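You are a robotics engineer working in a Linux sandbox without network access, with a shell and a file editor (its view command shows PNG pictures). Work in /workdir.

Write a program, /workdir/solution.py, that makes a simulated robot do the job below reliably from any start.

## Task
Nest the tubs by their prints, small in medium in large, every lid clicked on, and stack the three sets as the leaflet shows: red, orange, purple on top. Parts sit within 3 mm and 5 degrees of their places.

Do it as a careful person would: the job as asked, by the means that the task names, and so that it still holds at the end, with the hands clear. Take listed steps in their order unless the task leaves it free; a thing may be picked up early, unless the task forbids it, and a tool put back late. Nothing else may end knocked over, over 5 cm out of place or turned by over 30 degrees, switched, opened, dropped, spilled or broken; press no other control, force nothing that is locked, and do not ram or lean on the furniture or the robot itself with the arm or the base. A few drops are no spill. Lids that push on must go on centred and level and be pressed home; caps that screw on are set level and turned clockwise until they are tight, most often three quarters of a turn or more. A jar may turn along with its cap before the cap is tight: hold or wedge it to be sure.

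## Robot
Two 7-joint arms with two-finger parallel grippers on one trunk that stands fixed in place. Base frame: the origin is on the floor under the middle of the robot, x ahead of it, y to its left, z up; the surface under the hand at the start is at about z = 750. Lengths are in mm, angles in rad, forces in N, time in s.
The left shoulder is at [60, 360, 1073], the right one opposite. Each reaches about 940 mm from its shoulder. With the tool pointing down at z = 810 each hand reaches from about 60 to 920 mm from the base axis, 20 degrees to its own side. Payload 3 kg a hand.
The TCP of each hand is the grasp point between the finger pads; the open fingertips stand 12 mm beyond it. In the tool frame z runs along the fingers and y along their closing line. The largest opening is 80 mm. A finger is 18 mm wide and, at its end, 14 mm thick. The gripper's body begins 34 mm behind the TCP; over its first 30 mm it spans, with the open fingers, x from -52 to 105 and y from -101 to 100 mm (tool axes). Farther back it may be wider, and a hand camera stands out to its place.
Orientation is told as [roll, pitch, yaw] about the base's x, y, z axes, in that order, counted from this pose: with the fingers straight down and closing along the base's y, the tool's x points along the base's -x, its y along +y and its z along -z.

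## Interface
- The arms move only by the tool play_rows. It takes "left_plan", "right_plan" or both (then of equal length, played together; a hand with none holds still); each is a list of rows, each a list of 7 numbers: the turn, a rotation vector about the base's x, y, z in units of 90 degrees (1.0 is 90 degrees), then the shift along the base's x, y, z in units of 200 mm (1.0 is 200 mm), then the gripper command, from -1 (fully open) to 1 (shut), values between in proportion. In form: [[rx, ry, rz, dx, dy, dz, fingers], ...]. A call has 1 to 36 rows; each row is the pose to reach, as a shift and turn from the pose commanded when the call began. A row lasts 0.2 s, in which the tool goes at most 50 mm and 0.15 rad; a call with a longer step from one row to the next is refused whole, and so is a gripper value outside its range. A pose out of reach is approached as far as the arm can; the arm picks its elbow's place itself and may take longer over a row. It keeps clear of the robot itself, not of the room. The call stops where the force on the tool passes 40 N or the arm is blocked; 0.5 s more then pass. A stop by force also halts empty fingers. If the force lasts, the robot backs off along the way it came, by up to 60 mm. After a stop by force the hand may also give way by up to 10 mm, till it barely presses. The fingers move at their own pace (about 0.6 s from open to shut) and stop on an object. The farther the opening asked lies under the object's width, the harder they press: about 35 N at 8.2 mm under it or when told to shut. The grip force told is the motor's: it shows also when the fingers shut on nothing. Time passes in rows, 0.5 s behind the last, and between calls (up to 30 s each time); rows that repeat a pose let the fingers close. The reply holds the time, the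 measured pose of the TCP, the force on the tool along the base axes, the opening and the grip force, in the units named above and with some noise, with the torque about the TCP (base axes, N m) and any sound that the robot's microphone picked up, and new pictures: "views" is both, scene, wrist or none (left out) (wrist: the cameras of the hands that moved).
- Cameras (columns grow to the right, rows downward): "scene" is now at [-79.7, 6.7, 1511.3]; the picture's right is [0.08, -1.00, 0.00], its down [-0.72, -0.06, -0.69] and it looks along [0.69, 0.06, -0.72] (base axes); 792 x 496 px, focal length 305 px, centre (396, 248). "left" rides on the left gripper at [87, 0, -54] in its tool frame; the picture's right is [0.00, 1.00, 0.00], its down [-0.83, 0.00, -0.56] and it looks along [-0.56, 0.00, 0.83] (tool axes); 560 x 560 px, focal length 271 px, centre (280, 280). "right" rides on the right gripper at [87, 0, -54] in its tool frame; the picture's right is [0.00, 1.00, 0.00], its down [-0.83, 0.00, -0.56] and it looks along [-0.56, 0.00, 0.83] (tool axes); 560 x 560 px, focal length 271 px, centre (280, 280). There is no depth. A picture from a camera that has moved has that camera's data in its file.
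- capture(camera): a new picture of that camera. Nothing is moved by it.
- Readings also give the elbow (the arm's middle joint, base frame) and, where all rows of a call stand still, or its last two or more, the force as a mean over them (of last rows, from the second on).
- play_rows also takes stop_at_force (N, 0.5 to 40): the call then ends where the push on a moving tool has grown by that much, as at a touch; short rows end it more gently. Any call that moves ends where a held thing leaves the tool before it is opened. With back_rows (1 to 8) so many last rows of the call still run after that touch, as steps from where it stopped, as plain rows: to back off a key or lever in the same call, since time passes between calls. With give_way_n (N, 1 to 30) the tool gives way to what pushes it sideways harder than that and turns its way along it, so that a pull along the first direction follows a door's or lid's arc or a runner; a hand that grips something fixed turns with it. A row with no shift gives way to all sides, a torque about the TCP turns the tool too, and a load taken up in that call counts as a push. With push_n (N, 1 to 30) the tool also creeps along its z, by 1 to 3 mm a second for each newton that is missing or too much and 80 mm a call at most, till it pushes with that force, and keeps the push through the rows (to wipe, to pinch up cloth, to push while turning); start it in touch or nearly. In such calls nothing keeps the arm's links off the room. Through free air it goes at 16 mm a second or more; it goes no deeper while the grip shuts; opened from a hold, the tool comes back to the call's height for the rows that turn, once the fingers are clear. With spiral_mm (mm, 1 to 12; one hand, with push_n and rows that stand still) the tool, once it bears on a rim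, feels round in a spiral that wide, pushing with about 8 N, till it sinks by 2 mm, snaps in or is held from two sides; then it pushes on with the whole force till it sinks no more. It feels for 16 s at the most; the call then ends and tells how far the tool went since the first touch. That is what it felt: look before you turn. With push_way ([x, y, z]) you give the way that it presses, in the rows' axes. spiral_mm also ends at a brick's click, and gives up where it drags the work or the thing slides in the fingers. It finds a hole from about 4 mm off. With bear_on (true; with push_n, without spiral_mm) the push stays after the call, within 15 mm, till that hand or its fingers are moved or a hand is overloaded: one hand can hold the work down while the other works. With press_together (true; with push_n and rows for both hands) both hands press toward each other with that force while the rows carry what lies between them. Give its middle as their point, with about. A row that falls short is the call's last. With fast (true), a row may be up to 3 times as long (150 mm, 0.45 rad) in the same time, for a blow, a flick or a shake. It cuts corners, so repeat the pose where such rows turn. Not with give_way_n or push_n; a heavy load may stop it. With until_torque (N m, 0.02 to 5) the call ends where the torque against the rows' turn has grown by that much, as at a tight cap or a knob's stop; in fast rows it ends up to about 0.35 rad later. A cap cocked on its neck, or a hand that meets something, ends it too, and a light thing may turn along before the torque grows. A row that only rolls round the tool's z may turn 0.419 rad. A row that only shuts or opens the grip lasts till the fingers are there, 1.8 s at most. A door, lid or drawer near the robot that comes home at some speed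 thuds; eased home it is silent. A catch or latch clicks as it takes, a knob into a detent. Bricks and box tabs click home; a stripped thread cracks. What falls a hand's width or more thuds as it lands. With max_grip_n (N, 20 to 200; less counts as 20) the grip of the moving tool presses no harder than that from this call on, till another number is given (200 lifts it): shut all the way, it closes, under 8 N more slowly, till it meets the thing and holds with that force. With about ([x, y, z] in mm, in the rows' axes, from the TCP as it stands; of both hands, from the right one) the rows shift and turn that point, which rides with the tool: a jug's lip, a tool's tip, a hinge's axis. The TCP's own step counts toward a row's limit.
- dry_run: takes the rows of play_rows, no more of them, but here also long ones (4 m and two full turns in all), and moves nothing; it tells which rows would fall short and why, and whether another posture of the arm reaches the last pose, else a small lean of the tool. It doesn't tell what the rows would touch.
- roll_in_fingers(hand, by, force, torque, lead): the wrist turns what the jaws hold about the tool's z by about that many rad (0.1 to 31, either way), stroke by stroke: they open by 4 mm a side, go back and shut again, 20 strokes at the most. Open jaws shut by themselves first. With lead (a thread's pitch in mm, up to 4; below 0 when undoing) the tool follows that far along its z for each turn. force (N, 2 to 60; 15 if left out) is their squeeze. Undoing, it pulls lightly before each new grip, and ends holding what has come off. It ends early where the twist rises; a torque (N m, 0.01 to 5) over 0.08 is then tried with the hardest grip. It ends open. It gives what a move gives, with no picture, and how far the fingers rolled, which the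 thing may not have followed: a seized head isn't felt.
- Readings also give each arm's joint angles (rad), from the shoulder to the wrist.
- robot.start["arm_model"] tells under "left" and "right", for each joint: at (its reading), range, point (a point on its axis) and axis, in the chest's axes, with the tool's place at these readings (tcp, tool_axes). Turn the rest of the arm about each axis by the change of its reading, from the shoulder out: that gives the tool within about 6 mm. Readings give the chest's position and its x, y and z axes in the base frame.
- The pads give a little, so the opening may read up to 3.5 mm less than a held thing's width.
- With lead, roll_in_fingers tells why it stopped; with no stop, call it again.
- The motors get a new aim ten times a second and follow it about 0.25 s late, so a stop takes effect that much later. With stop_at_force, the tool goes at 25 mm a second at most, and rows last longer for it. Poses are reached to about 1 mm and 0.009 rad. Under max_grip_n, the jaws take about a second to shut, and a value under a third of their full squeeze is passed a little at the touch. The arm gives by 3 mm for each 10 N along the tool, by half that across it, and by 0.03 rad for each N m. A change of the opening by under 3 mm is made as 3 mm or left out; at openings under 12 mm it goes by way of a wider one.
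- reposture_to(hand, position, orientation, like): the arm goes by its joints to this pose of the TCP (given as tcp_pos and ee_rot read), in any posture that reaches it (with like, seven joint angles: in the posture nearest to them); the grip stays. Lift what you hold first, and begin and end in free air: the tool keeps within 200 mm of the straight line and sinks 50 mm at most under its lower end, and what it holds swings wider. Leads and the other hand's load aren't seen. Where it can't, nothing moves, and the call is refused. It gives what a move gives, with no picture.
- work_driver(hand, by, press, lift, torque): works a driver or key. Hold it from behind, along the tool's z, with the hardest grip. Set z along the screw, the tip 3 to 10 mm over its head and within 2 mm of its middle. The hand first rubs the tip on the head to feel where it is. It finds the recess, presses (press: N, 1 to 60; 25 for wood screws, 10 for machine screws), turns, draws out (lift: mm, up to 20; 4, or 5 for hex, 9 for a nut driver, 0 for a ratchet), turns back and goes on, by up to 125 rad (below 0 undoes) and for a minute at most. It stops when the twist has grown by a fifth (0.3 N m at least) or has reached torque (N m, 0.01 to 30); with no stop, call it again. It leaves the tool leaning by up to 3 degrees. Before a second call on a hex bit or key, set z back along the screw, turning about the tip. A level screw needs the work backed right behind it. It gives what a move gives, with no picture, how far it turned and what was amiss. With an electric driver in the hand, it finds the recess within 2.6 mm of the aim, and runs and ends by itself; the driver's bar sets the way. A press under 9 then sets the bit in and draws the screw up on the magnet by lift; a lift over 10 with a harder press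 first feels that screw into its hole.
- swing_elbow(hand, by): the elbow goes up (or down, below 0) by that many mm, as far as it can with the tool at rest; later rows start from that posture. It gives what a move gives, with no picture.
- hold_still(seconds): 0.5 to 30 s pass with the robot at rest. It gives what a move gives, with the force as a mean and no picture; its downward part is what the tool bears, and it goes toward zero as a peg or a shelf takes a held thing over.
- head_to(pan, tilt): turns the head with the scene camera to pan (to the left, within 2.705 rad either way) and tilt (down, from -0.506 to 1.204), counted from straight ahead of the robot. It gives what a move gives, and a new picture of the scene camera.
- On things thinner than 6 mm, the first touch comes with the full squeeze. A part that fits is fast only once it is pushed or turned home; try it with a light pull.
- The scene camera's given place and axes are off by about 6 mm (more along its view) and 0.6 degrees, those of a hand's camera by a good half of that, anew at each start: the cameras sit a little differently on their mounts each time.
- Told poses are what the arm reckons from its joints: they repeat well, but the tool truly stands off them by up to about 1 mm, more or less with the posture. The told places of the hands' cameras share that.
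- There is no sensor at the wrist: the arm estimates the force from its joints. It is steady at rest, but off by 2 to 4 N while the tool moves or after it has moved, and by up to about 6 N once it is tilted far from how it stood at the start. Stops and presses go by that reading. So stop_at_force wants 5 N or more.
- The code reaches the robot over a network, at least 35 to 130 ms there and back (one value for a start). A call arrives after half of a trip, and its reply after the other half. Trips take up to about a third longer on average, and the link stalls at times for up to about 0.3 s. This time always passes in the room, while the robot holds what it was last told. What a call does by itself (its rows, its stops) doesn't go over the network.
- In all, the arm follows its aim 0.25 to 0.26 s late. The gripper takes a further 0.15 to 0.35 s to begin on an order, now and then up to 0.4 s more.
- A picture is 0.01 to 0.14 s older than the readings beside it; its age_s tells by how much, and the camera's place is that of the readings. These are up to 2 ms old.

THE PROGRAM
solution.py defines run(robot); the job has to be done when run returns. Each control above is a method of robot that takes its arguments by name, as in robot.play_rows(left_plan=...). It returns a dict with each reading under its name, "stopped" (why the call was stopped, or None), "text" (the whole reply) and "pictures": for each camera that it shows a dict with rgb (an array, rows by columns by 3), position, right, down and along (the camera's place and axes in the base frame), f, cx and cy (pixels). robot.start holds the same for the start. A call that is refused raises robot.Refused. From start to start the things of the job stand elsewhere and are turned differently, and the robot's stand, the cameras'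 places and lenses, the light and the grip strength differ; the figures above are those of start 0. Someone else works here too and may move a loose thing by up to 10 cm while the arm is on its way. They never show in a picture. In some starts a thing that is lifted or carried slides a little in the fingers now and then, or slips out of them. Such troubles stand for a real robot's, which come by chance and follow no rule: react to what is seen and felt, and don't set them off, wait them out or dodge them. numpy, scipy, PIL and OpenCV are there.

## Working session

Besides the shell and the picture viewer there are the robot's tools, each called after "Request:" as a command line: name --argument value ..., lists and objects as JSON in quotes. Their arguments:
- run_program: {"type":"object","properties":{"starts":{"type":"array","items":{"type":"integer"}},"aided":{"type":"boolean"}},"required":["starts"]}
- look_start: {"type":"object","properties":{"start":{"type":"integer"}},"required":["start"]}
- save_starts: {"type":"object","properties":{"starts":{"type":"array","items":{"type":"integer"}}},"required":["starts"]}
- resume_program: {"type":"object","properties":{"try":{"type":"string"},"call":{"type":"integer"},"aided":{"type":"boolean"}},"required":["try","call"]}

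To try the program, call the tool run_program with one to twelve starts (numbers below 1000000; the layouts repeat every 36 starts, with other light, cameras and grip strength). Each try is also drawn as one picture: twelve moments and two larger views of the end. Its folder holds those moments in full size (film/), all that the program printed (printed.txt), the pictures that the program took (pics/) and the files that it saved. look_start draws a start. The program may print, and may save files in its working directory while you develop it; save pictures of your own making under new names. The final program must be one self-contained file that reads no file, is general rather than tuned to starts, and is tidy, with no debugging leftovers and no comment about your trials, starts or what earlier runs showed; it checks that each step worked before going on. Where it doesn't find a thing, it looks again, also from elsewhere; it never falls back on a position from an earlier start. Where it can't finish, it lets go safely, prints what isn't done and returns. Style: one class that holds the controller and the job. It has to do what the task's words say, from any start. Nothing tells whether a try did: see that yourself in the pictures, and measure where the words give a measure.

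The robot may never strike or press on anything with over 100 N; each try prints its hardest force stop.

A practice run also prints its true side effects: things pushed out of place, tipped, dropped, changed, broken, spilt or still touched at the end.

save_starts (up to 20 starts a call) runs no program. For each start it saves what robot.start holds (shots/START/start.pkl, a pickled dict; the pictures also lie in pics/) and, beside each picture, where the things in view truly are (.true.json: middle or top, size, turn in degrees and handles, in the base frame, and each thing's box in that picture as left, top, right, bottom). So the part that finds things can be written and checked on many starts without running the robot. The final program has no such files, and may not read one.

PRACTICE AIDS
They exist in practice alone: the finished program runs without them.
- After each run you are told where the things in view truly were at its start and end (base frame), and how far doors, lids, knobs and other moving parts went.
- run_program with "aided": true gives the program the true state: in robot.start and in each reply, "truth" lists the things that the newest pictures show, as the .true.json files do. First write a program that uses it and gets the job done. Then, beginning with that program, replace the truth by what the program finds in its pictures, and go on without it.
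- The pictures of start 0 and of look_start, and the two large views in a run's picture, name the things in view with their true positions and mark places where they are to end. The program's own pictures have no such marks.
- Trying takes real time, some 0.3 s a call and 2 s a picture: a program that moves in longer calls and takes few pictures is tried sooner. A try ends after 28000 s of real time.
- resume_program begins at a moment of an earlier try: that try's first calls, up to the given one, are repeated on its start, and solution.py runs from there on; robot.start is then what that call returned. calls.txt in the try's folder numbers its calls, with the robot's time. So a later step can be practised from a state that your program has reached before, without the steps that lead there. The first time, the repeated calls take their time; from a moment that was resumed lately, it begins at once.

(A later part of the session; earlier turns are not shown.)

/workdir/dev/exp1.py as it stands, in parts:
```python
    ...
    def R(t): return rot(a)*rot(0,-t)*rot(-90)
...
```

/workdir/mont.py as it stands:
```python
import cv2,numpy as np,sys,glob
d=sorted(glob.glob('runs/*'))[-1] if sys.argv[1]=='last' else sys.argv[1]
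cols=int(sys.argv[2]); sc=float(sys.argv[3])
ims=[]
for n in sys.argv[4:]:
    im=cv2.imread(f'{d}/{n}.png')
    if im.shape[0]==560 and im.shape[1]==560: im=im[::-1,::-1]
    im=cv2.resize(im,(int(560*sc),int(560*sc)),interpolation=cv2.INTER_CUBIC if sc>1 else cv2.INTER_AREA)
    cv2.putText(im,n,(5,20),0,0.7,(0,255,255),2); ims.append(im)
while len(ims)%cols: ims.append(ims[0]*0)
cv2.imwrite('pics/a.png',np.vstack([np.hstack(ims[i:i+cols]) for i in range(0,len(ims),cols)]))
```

Request:
run_program --starts '[0]' --aided true

```text
start 0: the program ran to its end; ended at 228 s after 184 calls; force stops 0; side effects: none; picture: runs/008_start0/film.png
truly, at the start (base frame, mm): large printed tub middle [855.0, -15.0, 784.0], turned 15.0 degrees; medium printed tub middle [696.0, 132.0, 778.0], turned -94.0 degrees; small printed tub middle [556.0, 219.0, 772.0], turned -23.0 degrees; large orange print tub middle [716.0, 561.0, 789.0], turned -90.0 degrees; medium orange print tub middle [631.0, 419.0, 783.0], turned -90.0 degrees; small orange print tub middle [485.0, 579.0, 777.0], turned -90.0 degrees; large grape print tub middle [677.0, -354.0, 789.0], turned -89.0 degrees; medium grape print tub middle [589.0, -214.0, 783.0], turned -89.0 degrees; small grape print tub middle [447.0, -377.0, 777.0], turned -89.0 degrees; large lid middle [694.0, 266.0, 755.0], turned -94.0 degrees; medium lid middle [617.0, -66.0, 755.0], turned -94.0 degrees; small lid middle [581.0, 47.0, 755.0], turned -91.0 degrees; large orange lid middle [506.0, 433.0, 760.0], turned -90.0 degrees; medium orange lid middle [592.0, 569.0, 760.0], turned -90.0 degrees; small orange lid middle [734.0, 417.0, 760.0], turned -90.0 degrees; large purple lid middle [465.0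, -231.0, 760.0], turned -89.0 degrees
truly, at the end (base frame, mm): large printed tub middle [422.0, 39.0, 784.0], turned 16.0 degrees; medium printed tub middle [423.0, 37.0, 781.0], turned -93.0 degrees; small printed tub middle [559.0, 305.0, 772.0], turned -22.0 degrees; large orange print tub middle [422.0, 41.0, 852.0], turned -90.0 degrees; medium orange print tub middle [631.0, 419.0, 783.0], turned -90.0 degrees; small orange print tub middle [485.0, 579.0, 777.0], turned -90.0 degrees; large grape print tub middle [677.0, -354.0, 789.0], turned -89.0 degrees; medium grape print tub middle [589.0, -214.0, 783.0], turned -89.0 degrees; small grape print tub middle [447.0, -377.0, 777.0], turned -89.0 degrees; large lid middle [422.0, 39.0, 816.0], turned -94.0 degrees; small lid middle [422.0, 36.0, 761.0], turned -91.0 degrees; large orange lid middle [506.0, 433.0, 760.0], turned -90.0 degrees; medium orange lid middle [592.0, 569.0, 760.0], turned -90.0 degrees; small orange lid middle [734.0, 417.0, 760.0], turned -90.0 degrees; large purple lid middle [465.0, -231.0, 760.0], turned -89.0 degrees; medium purple lid middle [554.0, -365.0, 760.0], turned -89.0 degrees
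 asked; the c []
   TRUE large lid [422.0, 41.0, 820.0] -94.0 0 [815.0, 825.0]
left to [421.3  41.  832.5] at [421.5, 41.2, 831.9] [-0.004, -0.003, 0.007] F [1.1, -0.2, 7.6] T [-0.05, 0.12, 0.0] w 74.7 0.1 |  []
   TRUE large lid [422.0, 41.0, 819.0] -94.0 0 [815.0, 824.0]
left to [421.5  41.2 831.9] at [421.8, 41.6, 827.9] [-0.002, -0.003, 0.009] F [-0.3, 0.5, 12.3] T [0.13, 0.12, -0.06] w 74.7 0.0 |  ['heard: snap']
   TRUE large lid [422.0, 41.0, 815.0] -94.0 0 [811.0, 820.0]
left to [421.8  41.6 827.9] at [422.1, 41.3, 827.8] [-0.002, -0.005, 0.009] F [-1.1, -0.5, 16.3] T [0.15, 0.12, -0.06] w 74.7 0.1 |  []
   TRUE large lid [422.0, 41.0, 815.0] -94.0 0 [811.0, 820.0]
left to [422.1  41.3 827.8] at [422.7, 40.8, 827.7] [-0.004, -0.005, 0.007] F [-1.6, -0.2, 18.9] T [0.15, 0.13, -0.06] w 74.7 0.2 |  []
   TRUE large lid [423.0, 41.0, 815.0] -94.0 0 [811.0, 820.0]
left to [422.7  40.8 827.7] at [423.0, 40.4, 827.6] [-0.002, -0.007, 0.009] F [-1.4, 1.2, 25.7] T [0.21, 0.14, -0.05] w 74.7 0.1 |  []
   TRUE large lid [423.0, 40.0, 815.0] -94.0 0 [811.0, 820.0]
left to [423.   40.4 827.6] at [423.3, 40.3, 827.8] [-0.004, -0.009, 0.009] F [-2.1, 0.1, 30.1] T [0.25, 0.19, -0.06] w 74.7 0.1 |  []
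   TRUE large lid [423.0, 40.0, 815.0] -94.0 0 [810.0, 820.0]
left to [423.3  40.3 827.8] at [423.8, 40.3, 827.5] [-0.004, -0.007, 0.009] F [-2.2, 1.0, 29.6] T [0.24, 0.15, -0.12] w 66.8 7.5 |  []
   TRUE large lid [422.0, 38.0, 816.0] -94.0 0 [811.0, 820.0]
  exact 0 [ 0.   0.2 -0.7]
left to [716. 561. 820.] at [716.3, 561.0, 820.1] [0.002, -0.001, -0.007] F [0.5, -2.0, 0.0] T [0.11, 0.31, 0.01] w 64.6 0.0 |  []
left to [716. 561. 820.] at [716.4, 561.1, 819.8] [0.002, -0.001, -0.007] F [0.5, -2.0, 0.1] T [0.13, 0.31, 0.03] w 78.5 0.1 |  []
   TRUE large orange print tub [716.0, 561.0, 919.0] -90.0 0 [885.0, 953.0]
  exact 3 [-0.2 -0.7 -0.6]
left to [421.  42. 889.] at [421.3, 42.1, 889.1] [0.002, -0.002, -0.007] F [0.6, -0.1, 1.4] T [-0.12, 0.11, -0.08] w 78.3 0.1 |  []
left to [421.  42. 875.] at [421.8, 41.9, 882.5] [0.004, -0.002, -0.007] F [0.9, -0.7, 3.6] T [0.13, 0.09, -0.02] w 78.1 0.1 | stopped in row 10 (left hand): the force on the tool changed by as much as was asked; the  []
   TRUE large orange print tub [421.0, 42.0, 853.0] -90.0 2 [817.0, 889.0]
left to [421.8  41.9 882.5] at [421.8, 41.9, 882.5] [0.004, -0.002, -0.007] F [0.9, -0.8, 2.5] T [0.05, 0.08, -0.02] w 68.1 0.1 |  []
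   TRUE large orange print tub [422.0, 41.0, 852.0] -90.0 3 [815.0, 890.0]
```

```bash
cd /workdir; d=$(ls -d runs/* | tail -1); cat $d/printed.txt | sed 's/to \[[^]]*\] //; s/T \[[^]]*\] //; s/stopped in row//; s/the force on the tool changed by as much as.*\[/TOUCH [/' | cut -c1-300; python3 mont.py last 4 0.8 f0 f1 f2 f3 f4 f5 $(cd $d; ls *_*.png | sed 's/.png//')
```

```text
right at [767.5, -52.5, 925.1] [0.347, 0.0, -1.159] F [-3.1, 0.3, 0.8] w 30.4 0.0 |  []
right at [795.3, -40.8, 840.8] [0.349, -0.002, -1.161] F [-1.8, -1.6, -0.2] w 30.4 0.0 |  []
right at [804.6, -36.5, 811.5] [0.349, -0.002, -1.161] F [-2.1, -0.4, 1.4] w 30.4 0.1 |  []
right at [804.5, -36.5, 811.3] [0.347, -0.002, -1.16] F [-2.3, -0.5, 1.3] w 3.8 20.9 |  []
   TRUE large printed tub [860.0, -11.0, 794.0] 16.0 13 [746.0, 841.0]
right at [776.4, -48.0, 897.4] [0.347, -0.002, -1.16] F [-1.5, 0.3, -2.0] w 3.8 21.7 |  []
   TRUE large printed tub [832.0, -22.0, 880.0] 16.0 13 [832.0, 927.0]
right at [369.8, 18.5, 900.6] [0.089, 0.005, -1.157] F [0.1, 2.0, -1.0] w 3.8 21.5 |  []
   TRUE large printed tub [419.0, 42.0, 868.0] 17.0 2 [831.0, 905.0]
right at [370.2, 18.6, 824.6] [0.086, 0.0, -1.165] F [-1.0, 0.8, -0.3] w 3.8 21.3 |  []
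right at [370.1, 19.3, 814.7] [0.087, -0.004, -1.164] F [-2.3, -0.3, 1.2] w 3.8 22.0 |  9 (right hand): TOUCH []
   TRUE large printed tub [421.0, 42.0, 784.0] 16.0 0 [750.0, 818.0]
right at [370.1, 19.3, 814.7] [0.087, -0.004, -1.164] F [-2.6, 0.0, 0.6] w 24.8 0.1 |  []
right at [450.3, 39.9, 900.4] [-0.004, 0.005, 0.009] F [-5.0, -0.8, -1.1] w 24.8 0.1 |  []
   TRUE large printed tub [421.0, 42.0, 784.0] 16.0 0 [750.0, 818.0]
  exact 3 [ 0.2 -0.6  0.4]
left at [696.0, 131.7, 802.4] [0.0, 0.0, 0.0] F [1.0, -0.3, 1.8] w 43.0 0.1 |  []
left at [696.0, 131.7, 802.5] [0.0, 0.0, 0.0] F [0.9, -0.3, 1.8] w 58.2 0.1 |  []
   TRUE medium printed tub [695.0, 132.0, 904.0] -94.0 0 [876.0, 933.0]
  exact 1 [0.  0.3 0.1]
left at [421.4, 41.5, 813.2] [0.0, 0.0, 0.0] F [0.2, 1.5, -1.2] w 58.2 0.1 |  []
left at [420.6, 41.5, 805.2] [0.0, 0.0, 0.0] F [0.6, -0.1, 0.1] w 58.2 0.0 |  9 (left hand): TOUCH []
   TRUE medium printed tub [421.0, 41.0, 781.0] -94.0 0 [753.0, 809.0]
left at [420.6, 41.5, 805.2] [0.0, 0.0, 0.0] F [0.6, -0.1, -0.2] w 48.1 0.1 |  []
   TRUE medium printed tub [421.0, 41.0, 781.0] -94.0 0 [753.0, 809.0]
  exact 3 [-0.5  0.  -0.1]
left at [556.1, 219.1, 791.6] [0.0, 0.0, 0.0] F [2.4, -0.5, 1.4] w 20.2 0.0 |  []
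left at [556.1, 219.1, 791.3] [0.0, 0.0, 0.0] F [2.3, -0.5, 1.5] w 35.2 0.0 |  []
   TRUE small printed tub [559.0, 305.0, 772.0] -22.0 0 [750.0, 794.0]
  exact 3 [ 0.3 -0.4 -0.1]
left at [421.4, 42.5, 802.9] [0.0, 0.0, 0.0] F [1.4, -0.2, 1.2] w 35.2 0.0 |  []
left at [421.6, 42.1, 789.2] [0.0, 0.0, 0.0] F [-0.2, -1.2, 1.5] w 35.2 0.0 |  []
   TRUE small printed tub [559.0, 305.0, 772.0] -22.0 0 [750.0, 794.0]
left at [421.6, 42.1, 789.3] [0.0, 0.0, 0.0] F [-0.2, -1.0, 1.6] w 24.1 0.1 |  []
   TRUE small printed tub [559.0, 305.0, 772.0] -22.0 0 [750.0, 794.0]
  exact 3 [ 0.3  0.1 -0.4]
left at [581.7, 47.8, 768.0] [0.0, -0.002, 0.0] F [0.6, 1.2, 1.9] w 16.2 0.1 |  []
left at [581.7, 47.9, 768.1] [0.0, -0.002, 0.0] F [0.5, 1.3, 2.1] w 31.2 0.1 |  []
   TRUE small lid [581.0, 47.0, 917.0] -91.0 0 [912.0, 922.0]
  exact 2 [ 0.  -0.3 -0.1]
left at [421.0, 42.2, 816.8] [0.0, 0.0, 0.0] F [1.0, 0.6, 0.2] w 31.2 0.1 |  []
left at [421.3, 42.4, 803.4] [0.0, -0.002, 0.0] F [1.9, 0.7, 1.8] w 31.2 0.1 |  []
   TRUE small lid [421.0, 42.0, 790.0] -91.0 0 [785.0, 795.0]
left at [421.7, 42.7, 796.3] [0.0, -0.002, 0.0] F [1.1, 0.8, 1.3] w 31.2 0.1 |  []
   TRUE small lid [421.0, 42.0, 783.0] -91.0 0 [778.0, 788.0]
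left at [421.8, 42.1, 784.0] [0.0, -0.002, 0.0] F [2.7, -0.1, 2.6] w 31.2 0.0 |  []
   TRUE small lid [421.0, 42.0, 771.0] -91.0 0 [766.0, 776.0]
left at [423.0, 41.8, 783.5] [0.0, -0.007, 0.0] F [1.1, 3.0, 15.9] w 31.2 0.0 |  []
   TRUE small lid [422.0, 42.0, 770.0] -91.0 0 [765.0, 775.0]
left at [423.2, 41.5, 783.5] [0.0, -0.007, 0.0] F [2.8, 1.9, 18.2] w 31.2 0.0 |  []
   TRUE small lid [423.0, 41.0, 770.0] -91.0 0 [765.0, 775.0]
left at [423.2, 41.3, 783.2] [0.0, -0.009, 0.0] F [1.3, 3.0, 24.9] w 31.2 0.2 |  []
   TRUE small lid [423.0, 41.0, 770.0] -91.0 0 [765.0, 775.0]
left at [423.6, 40.9, 783.1] [0.0, -0.009, -0.001] F [0.5, 4.0, 29.9] w 31.2 0.1 |  []
   TRUE small lid [423.0, 40.0, 770.0] -91.0 0 [765.0, 775.0]
left at [424.0, 40.5, 782.9] [0.0, -0.009, -0.001] F [0.8, 1.6, 29.4] w 21.1 0.1 |  []
   TRUE small lid [422.0, 41.0, 761.0] -91.0 0 [756.0, 765.0]
  exact 0 [-0.1  0.1  0. ]
left at [617.1, -65.7, 768.0] [-0.002, -0.002, -0.002] F [1.6, -1.1, 2.2] w 40.2 0.1 |  []
left at [617.1, -65.6, 768.1] [-0.002, -0.002, -0.002] F [1.6, -1.0, 2.0] w 55.2 0.1 |  []
   TRUE medium lid [617.0, -66.0, 917.0] -94.0 0 [912.0, 922.0]
  exact 3 [ 0.3 -0.2  0. ]
left at [421.3, 42.3, 827.2] [0.0, 0.0, 0.0] F [1.7, 1.5, -0.9] w 55.2 0.1 |  []
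left at [421.7, 42.0, 824.8] [-0.007, 0.0, 0.0] F [2.8, 0.8, -0.9] w 55.0 0.1 |  6 (left hand): TOUCH []
   TRUE medium lid [422.0, 42.0, 812.0] -94.0 2 [805.0, 818.0]
left at [421.3, 41.2, 822.7] [0.0, -0.002, 0.0] F [1.6, 0.9, 8.1] w 55.2 0.1 |  []
   TRUE medium lid [421.0, 41.0, 810.0] -94.0 0 [805.0, 815.0]
left at [421.4, 40.8, 820.0] [0.002, -0.002, 0.0] F [1.1, 0.6, 11.1] w 55.0 0.0 |  []
   TRUE medium lid [422.0, 41.0, 807.0] -94.0 0 [803.0, 812.0]
left at [421.5, 40.3, 819.8] [0.0, -0.004, 0.0] F [1.4, 0.0, 15.7] w 55.0 0.0 |  []
   TRUE medium lid [422.0, 40.0, 807.0] -94.0 0 [802.0, 812.0]
left at [422.1, 40.7, 819.4] [0.0, -0.005, 0.0] F [1.2, -0.1, 20.6] w 55.0 0.0 |  []
   TRUE medium lid [422.0, 41.0, 807.0] -94.0 0 [802.0, 812.0]
left at [422.5, 40.6, 818.3] [0.0, -0.005, 0.0] F [0.7, 0.1, 25.3] w 55.0 0.0 |  ['heard: snap']
   TRUE medium lid [422.0, 40.0, 806.0] -94.0 0 [801.0, 811.0]
left at [423.3, 40.1, 818.1] [-0.002, -0.007, 0.0] F [0.5, 0.4, 29.9] w 55.0 0.0 |  []
   TRUE medium lid [423.0, 40.0, 806.0] -94.0 0 [801.0, 811.0]
left at [423.4, 39.8, 818.1] [-0.002, -0.007, -0.002] F [1.5, 1.8, 29.2] w 46.9 7.6 |  []
   TRUE medium lid [421.0, 41.0, 807.0] -94.0 0 [802.0, 811.0]
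  exact 3 [ 0.1  0.4 -0.1]
left at [693.9, 265.7, 767.8] [-0.005, 0.004, 0.005] F [0.0, 0.2, 2.1] w 60.8 0.2 |  []
left at [694.0, 265.7, 767.8] [-0.005, 0.004, 0.005] F [-0.1, 0.1, 2.1] w 74.8 0.2 |  []
   TRUE large lid [694.0, 265.0, 916.0] -94.0 0 [912.0, 921.0]
  exact 2 [-0.2 -0.2  0. ]
left at [420.8, 41.4, 836.7] [-0.002, -0.002, 0.005] F [1.0, 1.5, -0.5] w 74.8 0.0 |  []
left at [421.3, 41.0, 832.5] [-0.004, -0.002, 0.007] F [0.8, 0.1, -1.0] w 74.7 0.1 |  8 (left hand): TOUCH []
   TRUE large lid [422.0, 41.0, 820.0] -94.0 0 [815.0, 825.0]
left at [421.5, 41.2, 831.9] [-0.004, -0.003, 0.007] F [1.1, -0.2, 7.6] w 74.7 0.1 |  []
   TRUE large lid [422.0, 41.0, 819.0] -94.0 0 [815.0, 824.0]
left at [421.8, 41.6, 827.9] [-0.002, -0.003, 0.009] F [-0.3, 0.5, 12.3] w 74.7 0.0 |  ['heard: snap']
   TRUE large lid [422.0, 41.0, 815.0] -94.0 0 [811.0, 820.0]
left at [422.1, 41.3, 827.8] [-0.002, -0.005, 0.009] F [-1.1, -0.5, 16.3] w 74.7 0.1 |  []
   TRUE large lid [422.0, 41.0, 815.0] -94.0 0 [811.0, 820.0]
left at [422.7, 40.8, 827.7] [-0.004, -0.005, 0.007] F [-1.6, -0.2, 18.9] w 74.7 0.2 |  []
   TRUE large lid [423.0, 41.0, 815.0] -94.0 0 [811.0, 820.0]
left at [423.0, 40.4, 827.6] [-0.002, -0.007, 0.009] F [-1.4, 1.2, 25.7] w 74.7 0.1 |  []
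   TRUE large lid [423.0, 40.0, 815.0] -94.0 0 [811.0, 820.0]
left at [423.3, 40.3, 827.8] [-0.004, -0.009, 0.009] F [-2.1, 0.1, 30.1] w 74.7 0.1 |  []
   TRUE large lid [423.0, 40.0, 815.0] -94.0 0 [810.0, 820.0]
left at [423.8, 40.3, 827.5] [-0.004, -0.007, 0.009] F [-2.2, 1.0, 29.6] w 66.8 7.5 |  []
   TRUE large lid [422.0, 38.0, 816.0] -94.0 0 [811.0, 820.0]
  exact 0 [ 0.   0.2 -0.7]
left at [716.3, 561.0, 820.1] [0.002, -0.001, -0.007] F [0.5, -2.0, 0.0] w 64.6 0.0 |  []
left at [716.4, 561.1, 819.8] [0.002, -0.001, -0.007] F [0.5, -2.0, 0.1] w 78.5 0.1 |  []
   TRUE large orange print tub [716.0, 561.0, 919.0] -90.0 0 [885.0, 953.0]
  exact 3 [-0.2 -0.7 -0.6]
left at [421.3, 42.1, 889.1] [0.002, -0.002, -0.007] F [0.6, -0.1, 1.4] w 78.3 0.1 |  []
left at [421.8, 41.9, 882.5] [0.004, -0.002, -0.007] F [0.9, -0.7, 3.6] w 78.1 0.1 |  10 (left hand): TOUCH []
   TRUE large orange print tub [421.0, 42.0, 853.0] -90.0 2 [817.0, 889.0]
left at [421.8, 41.9, 882.5] [0.004, -0.002, -0.007] F [0.9, -0.8, 2.5] w 68.1 0.1 |  []
   TRUE large orange print tub [422.0, 41.0, 852.0] -90.0 3 [815.0, 890.0]
```

View /workdir/pics/a.png

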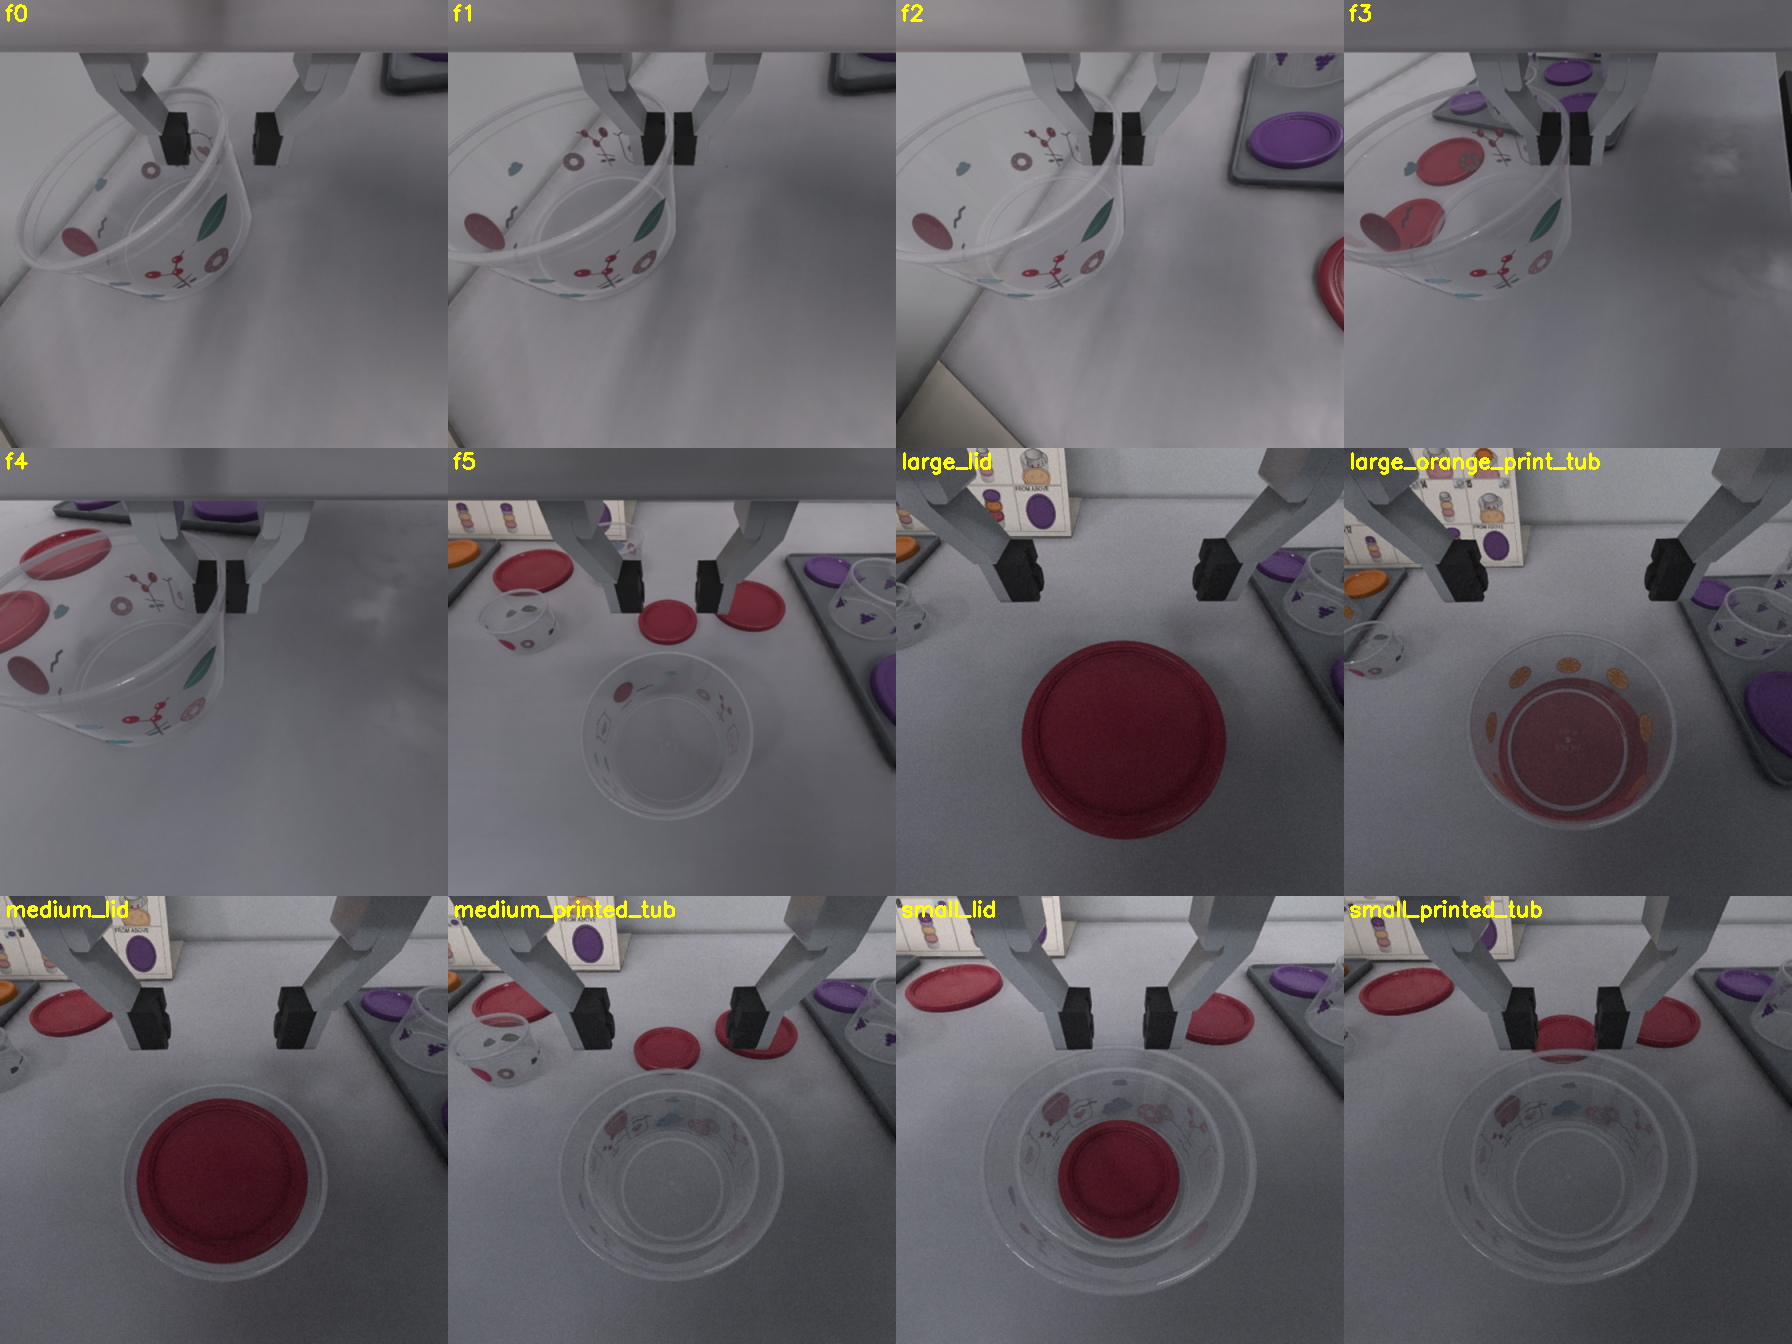

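```bash
cd /workdir; python3 - <<'E'
import pickle,numpy as np
from scipy.spatial.transform import Rotation as Rot
for s in range(36):
    S=pickle.load(open(f'shots/{s}/start.pkl','rb')); out=f'{s} '
    for h in('left','right'):
        P=S['pictures'][h]; R=Rot.from_euler('xyz',S[h+'_ee_rot']).as_matrix()@np.diag([-1,1,-1.])
        out+=f"{np.round(S[h+'_tcp_pos'])} f{P['f']} {P['rgb'].shape[:2]} {np.round(R.T@(np.array(P['position'])-S[h+'_tcp_pos']),0)} {np.round(R.T@P['along'],2)} m{P['rgb'].mean():.0f}| "
    print(out,S['pictures']['scene']['f'])
E
ls runs/008_start0/pics | head; cat runs/008_start0/pics/$(ls runs/008_start0/pics | grep json | sed -n 8p); python3 -c "
import cv2,numpy as np
ims=[cv2.resize(cv2.imread(f'shots/{s}/pics/000_scene.png')[40:440,40:760],None,fx=.66,fy=.66,interpolation=cv2.INTER_AREA) for s in range(12,36)]
cv2.imwrite(f'pics/a.png',np.vstack([np.hstack(ims[i*4:i*4+4]) for i in range(6)]))
"
```

```text
0 [ 576.  283. 1030.] f271.3 (560, 560) [ 86.   0. -54.] [-0.56 -0.    0.83] m106| [ 511. -152. 1028.] f271.3 (560, 560) [ 86.   1. -52.] [-0.56 -0.    0.83] m100|  305.4
1 [ 490.  219. 1048.] f271.3 (560, 560) [ 86.   0. -54.] [-0.56 -0.    0.83] m117| [ 514. -167. 1108.] f271.3 (560, 560) [ 86.   0. -52.] [-0.56 -0.    0.83] m90|  407.9
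2 [ 531.  218. 1107.] f271.3 (560, 560) [ 87.   0. -54.] [-0.56  0.    0.83] m132| [ 542. -182. 1109.] f271.3 (560, 560) [ 86.   0. -52.] [-0.56  0.    0.83] m126|  363.1
3 [ 554.  247. 1013.] f271.3 (560, 560) [ 86.   0. -54.] [-0.56 -0.    0.83] m100| [ 633. -284. 1060.] f271.3 (560, 560) [ 86.   1. -52.] [-0.56  0.    0.83] m93|  375.3
4 [ 523.  299. 1081.] f271.3 (560, 560) [ 87.   0. -54.] [-0.56 -0.    0.83] m108| [ 651. -190. 1083.] f271.3 (560, 560) [ 86.   0. -52.] [-0.56  0.    0.83] m113|  311.9
5 [ 496.  238. 1016.] f271.3 (560, 560) [ 86.  -0. -54.] [-0.56  0.    0.83] m110| [ 608. -149. 1014.] f271.3 (560, 560) [ 86.   0. -52.] [-0.56 -0.    0.83] m122|  361.6
6 [ 564.  277. 1096.] f271.3 (560, 560) [ 86.   0. -54.] [-0.56 -0.    0.83] m130| [ 545. -243. 1100.] f271.3 (560, 560) [ 86.   0. -52.] [-0.56 -0.    0.83] m153|  303.4
7 [ 584.  188. 1082.] f271.3 (560, 560) [ 86.   0. -54.] [-0.56 -0.    0.83] m140| [ 492. -196. 1054.] f271.3 (560, 560) [ 86.   1. -52.] [-0.56 -0.    0.83] m140|  383.5
8 [ 591.  302. 1013.] f271.3 (560, 560) [ 87.   0. -54.] [-0.56  0.    0.83] m117| [ 512. -195. 1108.] f271.3 (560, 560) [ 86.   1. -52.] [-0.56  0.    0.83] m124|  296.9
9 [ 474.  265. 1039.] f271.3 (560, 560) [ 87.   0. -54.] [-0.56  0.    0.83] m104| [ 484. -247. 1055.] f271.3 (560, 560) [ 86.   1. -52.] [-0.56  0.    0.83] m116|  311.6
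10 [ 601.  276. 1057.] f271.3 (560, 560) [ 86.   0. -54.] [-0.56 -0.    0.83] m106| [ 633. -246. 1015.] f271.3 (560, 560) [ 86.   1. -52.] [-0.56  0.    0.83] m96|  397.2
11 [ 632.  208. 1067.] f271.3 (560, 560) [ 86.   0. -54.] [-0.56 -0.    0.83] m116| [ 621. -242. 1072.] f271.3 (560, 560) [ 86.   0. -52.] [-0.56 -0.    0.83] m131|  296.0
12 [ 571.  203. 1043.] f271.3 (560, 560) [ 86.   0. -54.] [-0.56  0.    0.83] m118| [ 569. -321. 1041.] f271.3 (560, 560) [ 86.   1. -52.] [-0.56 -0.    0.83] m120|  349.2
13 [ 422.  325. 1078.] f271.3 (560, 560) [ 87.   0. -54.] [-0.56  0.    0.83] m97| [ 662. -130. 1075.] f271.3 (560, 560) [ 86.   0. -52.] [-0.56  0.    0.83] m95|  364.1
14 [ 634.  208. 1104.] f271.3 (560, 560) [ 86.   0. -54.] [-0.56 -0.    0.83] m130| [ 516. -306. 1105.] f271.3 (560, 560) [ 86.   1. -52.] [-0.56 -0.    0.83] m162|  331.9
15 [ 495.  215. 1110.] f271.3 (560, 560) [ 86.   0. -54.] [-0.56 -0.    0.83] m105| [ 493. -161. 1009.] f271.3 (560, 560) [ 86.   0. -52.] [-0.56 -0.    0.83] m93|  394.0
16 [ 520.  165. 1025.] f271.3 (560, 560) [ 86.  -0. -54.] [-0.56  0.    0.83] m121| [ 556. -413. 1067.] f271.3 (560, 560) [ 86.   0. -52.] [-0.56  0.    0.83] m109|  360.2
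17 [ 446.  290. 1094.] f271.3 (560, 560) [ 86.   0. -54.] [-0.56  0.    0.83] m132| [ 572. -240. 1039.] f271.3 (560, 560) [ 86.   0. -52.] [-0.56  0.    0.83] m129|  335.1
18 [ 534.  183. 1058.] f271.3 (560, 560) [ 86.   0. -54.] [-0.56 -0.    0.83] m106| [ 616. -237. 1032.] f271.3 (560, 560) [ 86.   1. -52.] [-0.56 -0.    0.83] m124|  307.1
19 [ 643.   36. 1066.] f271.3 (560, 560) [ 87.   0. -54.] [-0.56 -0.    0.83] m114| [ 422. -388. 1052.] f271.3 (560, 560) [ 86.   0. -52.] [-0.56 -0.    0.83] m102|  340.3
20 [ 620.  276. 1056.] f271.3 (560, 560) [ 86.   1. -54.] [-0.56 -0.    0.83] m123| [ 576. -236. 1054.] f271.3 (560, 560) [ 86.   0. -52.] [-0.56 -0.    0.83] m131|  394.4
21 [ 618.  191. 1051.] f271.3 (560, 560) [ 86.   0. -54.] [-0.56 -0.    0.83] m100| [ 633. -243. 1014.] f271.3 (560, 560) [ 86.   0. -52.] [-0.56  0.    0.83] m93|  323.1
22 [ 632.  172. 1013.] f271.3 (560, 560) [ 85.   0. -52.] [-0.56  0.    0.83] m136| [ 480. -214. 1036.] f271.3 (560, 560) [ 86.   0. -52.] [-0.56  0.    0.83] m127|  321.5
23 [ 479.  248. 1015.] f271.3 (560, 560) [ 87.   0. -54.] [-0.56 -0.    0.83] m108| [ 616. -235. 1072.] f271.3 (560, 560) [ 86.   1. -52.] [-0.56  0.    0.83] m118|  307.7
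24 [ 559.  218. 1114.] f271.3 (560, 560) [ 86.   0. -54.] [-0.56  0.    0.83] m112| [ 526. -201. 1097.] f271.3 (560, 560) [ 86.   1. -52.] [-0.56  0.    0.83] m128|  370.6
25 [ 524.  325. 1043.] f271.3 (560, 560) [ 86.  -0. -54.] [-0.56  0.    0.83] m101| [ 654. -206. 1063.] f271.3 (560, 560) [ 86.   0. -52.] [-0.56  0.    0.83] m96|  387.5
26 [ 514.  248. 1064.] f271.3 (560, 560) [ 86.   0. -54.] [-0.56 -0.    0.83] m92| [ 554. -230. 1031.] f271.3 (560, 560) [ 86.   0. -52.] [-0.56 -0.    0.83] m99|  337.5
27 [ 491.  362. 1088.] f271.3 (560, 560) [ 86.   0. -54.] [-0.56 -0.    0.83] m110| [ 646. -176. 1099.] f271.3 (560, 560) [ 85.   0. -51.] [-0.56 -0.    0.83] m105|  409.7
28 [ 497.  256. 1061.] f271.3 (560, 560) [ 86.   0. -53.] [-0.56  0.    0.83] m100| [ 539. -170. 1022.] f271.3 (560, 560) [ 86.   0. -52.] [-0.56  0.    0.83] m127|  403.8
29 [ 591.  202. 1072.] f271.3 (560, 560) [ 86.   1. -54.] [-0.56 -0.    0.83] m152| [ 527. -303. 1052.] f271.3 (560, 560) [ 86.   0. -52.] [-0.56 -0.    0.83] m149|  318.3
30 [ 580.  220. 1089.] f271.3 (560, 560) [ 86.  -0. -54.] [-0.56  0.    0.83] m137| [ 562. -336. 1094.] f271.3 (560, 560) [ 86.   0. -52.] [-0.56  0.    0.83] m108|  308.3
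31 [ 549.  246. 1074.] f271.3 (560, 560) [ 86.   0. -54.] [-0.56  0.    0.83] m102| [ 513. -227. 1039.] f271.3 (560, 560) [ 86.   1. -52.] [-0.56  0.    0.83] m120|  313.0
32 [ 566.  206. 1063.] f271.3 (560, 560) [ 86.   0. -54.] [-0.56  0.    0.83] m113| [ 474. -251. 1024.] f271.3 (560, 560) [ 87.   0. -52.] [-0.56  0.    0.83] m108|  411.7
33 [ 610.  245. 1086.] f271.3 (560, 560) [ 86.   0. -54.] [-0.56  0.    0.83] m145| [ 641. -276. 1026.] f271.3 (560, 560) [ 86.   1. -52.] [-0.56  0.    0.83] m120|  301.1
34 [ 594.  201. 1020.] f271.3 (560, 560) [ 86.  -0. -54.] [-0.56  0.    0.83] m108| [ 469. -258. 1047.] f271.3 (560, 560) [ 86.   0. -52.] [-0.56  0.    0.83] m94|  346.7
35 [ 554.  229. 1047.] f271.3 (560, 560) [ 86.   0. -54.] [-0.56  0.    0.83] m119| [ 612. -223. 1011.] f271.3 (560, 560) [ 86.   0. -52.] [-0.56  0.    0.83] m98|  349.7
000_left.json
000_left.png
000_right.json
000_right.png
000_scene.json
000_scene.png
006_right.json
006_right.png
009_right.json
009_right.png
{"position": [332.1, 96.7, 866.2], "right": [0.9148, 0.3945, 0.087], "down": [0.2813, -0.7768, 0.5635], "along": [0.2899, -0.4911, -0.8215], "f": 271.3, "cx": 280.0, "cy": 280.0, "age_s": 0.027}
```

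View /workdir/pics/a.png

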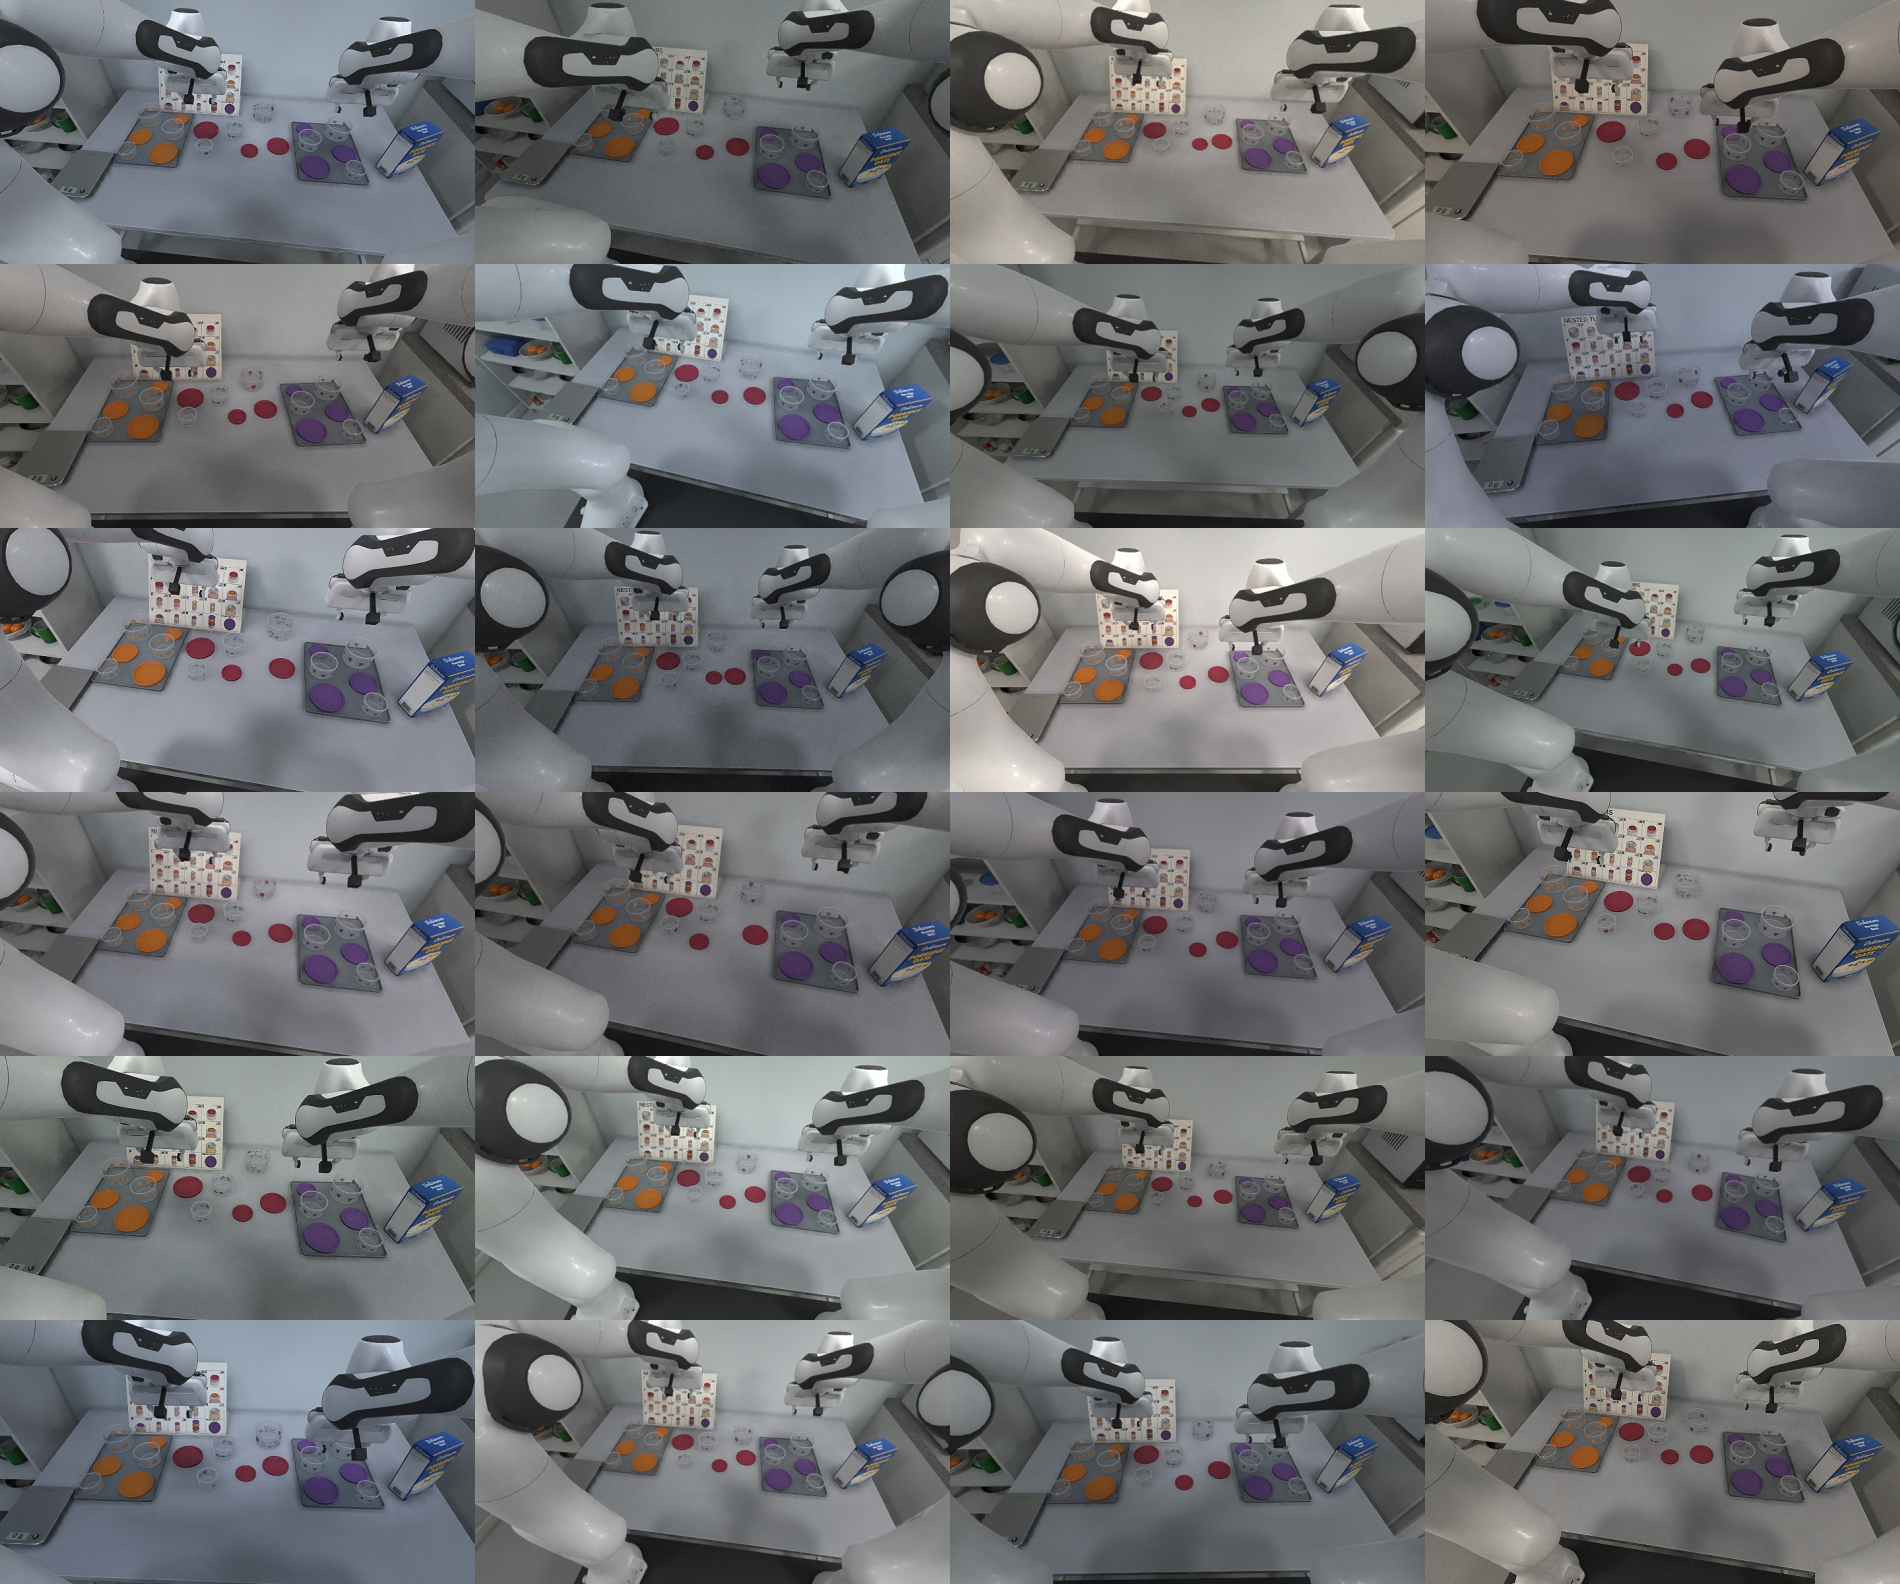

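```bash
cd /workdir; python3 - <<'E'
import pickle,numpy as np,cv2,json
S=pickle.load(open('shots/1/start.pkl','rb')); P=S['pictures']['scene']
cv2.imwrite('pics/a.png',cv2.resize(P['rgb'][170:350,560:760,::-1],None,fx=4,fy=4,interpolation=cv2.INTER_CUBIC))
def ray(P,u,v): return np.array(P['along'])+np.array(P['right'])*(u-P['cx'])/P['f']+np.array(P['down'])*(v-P['cy'])/P['f']
def tri(obs):
    A=np.zeros((3,3));b=np.zeros(3)
    for P,u,v in obs:
        d=ray(P,u,v);d/=np.linalg.norm(d);M=np.eye(3)-np.outer(d,d);A+=M;b+=M@P['position']
    return np.linalg.solve(A,b).round()
J=lambda n: json.load(open(f'runs/004_start0/pics/{n}_left.json'))
import glob
fs=sorted(glob.glob('runs/004_start0/pics/*_left.json')); L=[json.load(open(f)) for f in fs]
u=lambda x,y:(560-x/1.6,560-y/1.6)
print('leaf top left',tri([(L[2],*u(252,378)),(L[4],*u(243,1085-896))]))
print('leaf top right',tri([(L[3],*u(1587-896,376)),(L[5],*u(1595-896,1085-896))]))
P=L[4]; d=ray(P,*u(60,1735-896)); print('bottom left',np.array(P['position'])+d*(750-P['position'][2])/d[2])
P=L[5]; d=ray(P,*u(1790-896,1735-896)); print('bottom right',np.array(P['position'])+d*(750-P['position'][2])/d[2])
E
```

```text
leaf top left [ 933.  552. 1015.]
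leaf top right [ 935.  130. 1016.]
bottom left [788.7888396  555.00491266 750.        ]
bottom right [788.43251877 138.38193026 750.        ]
```

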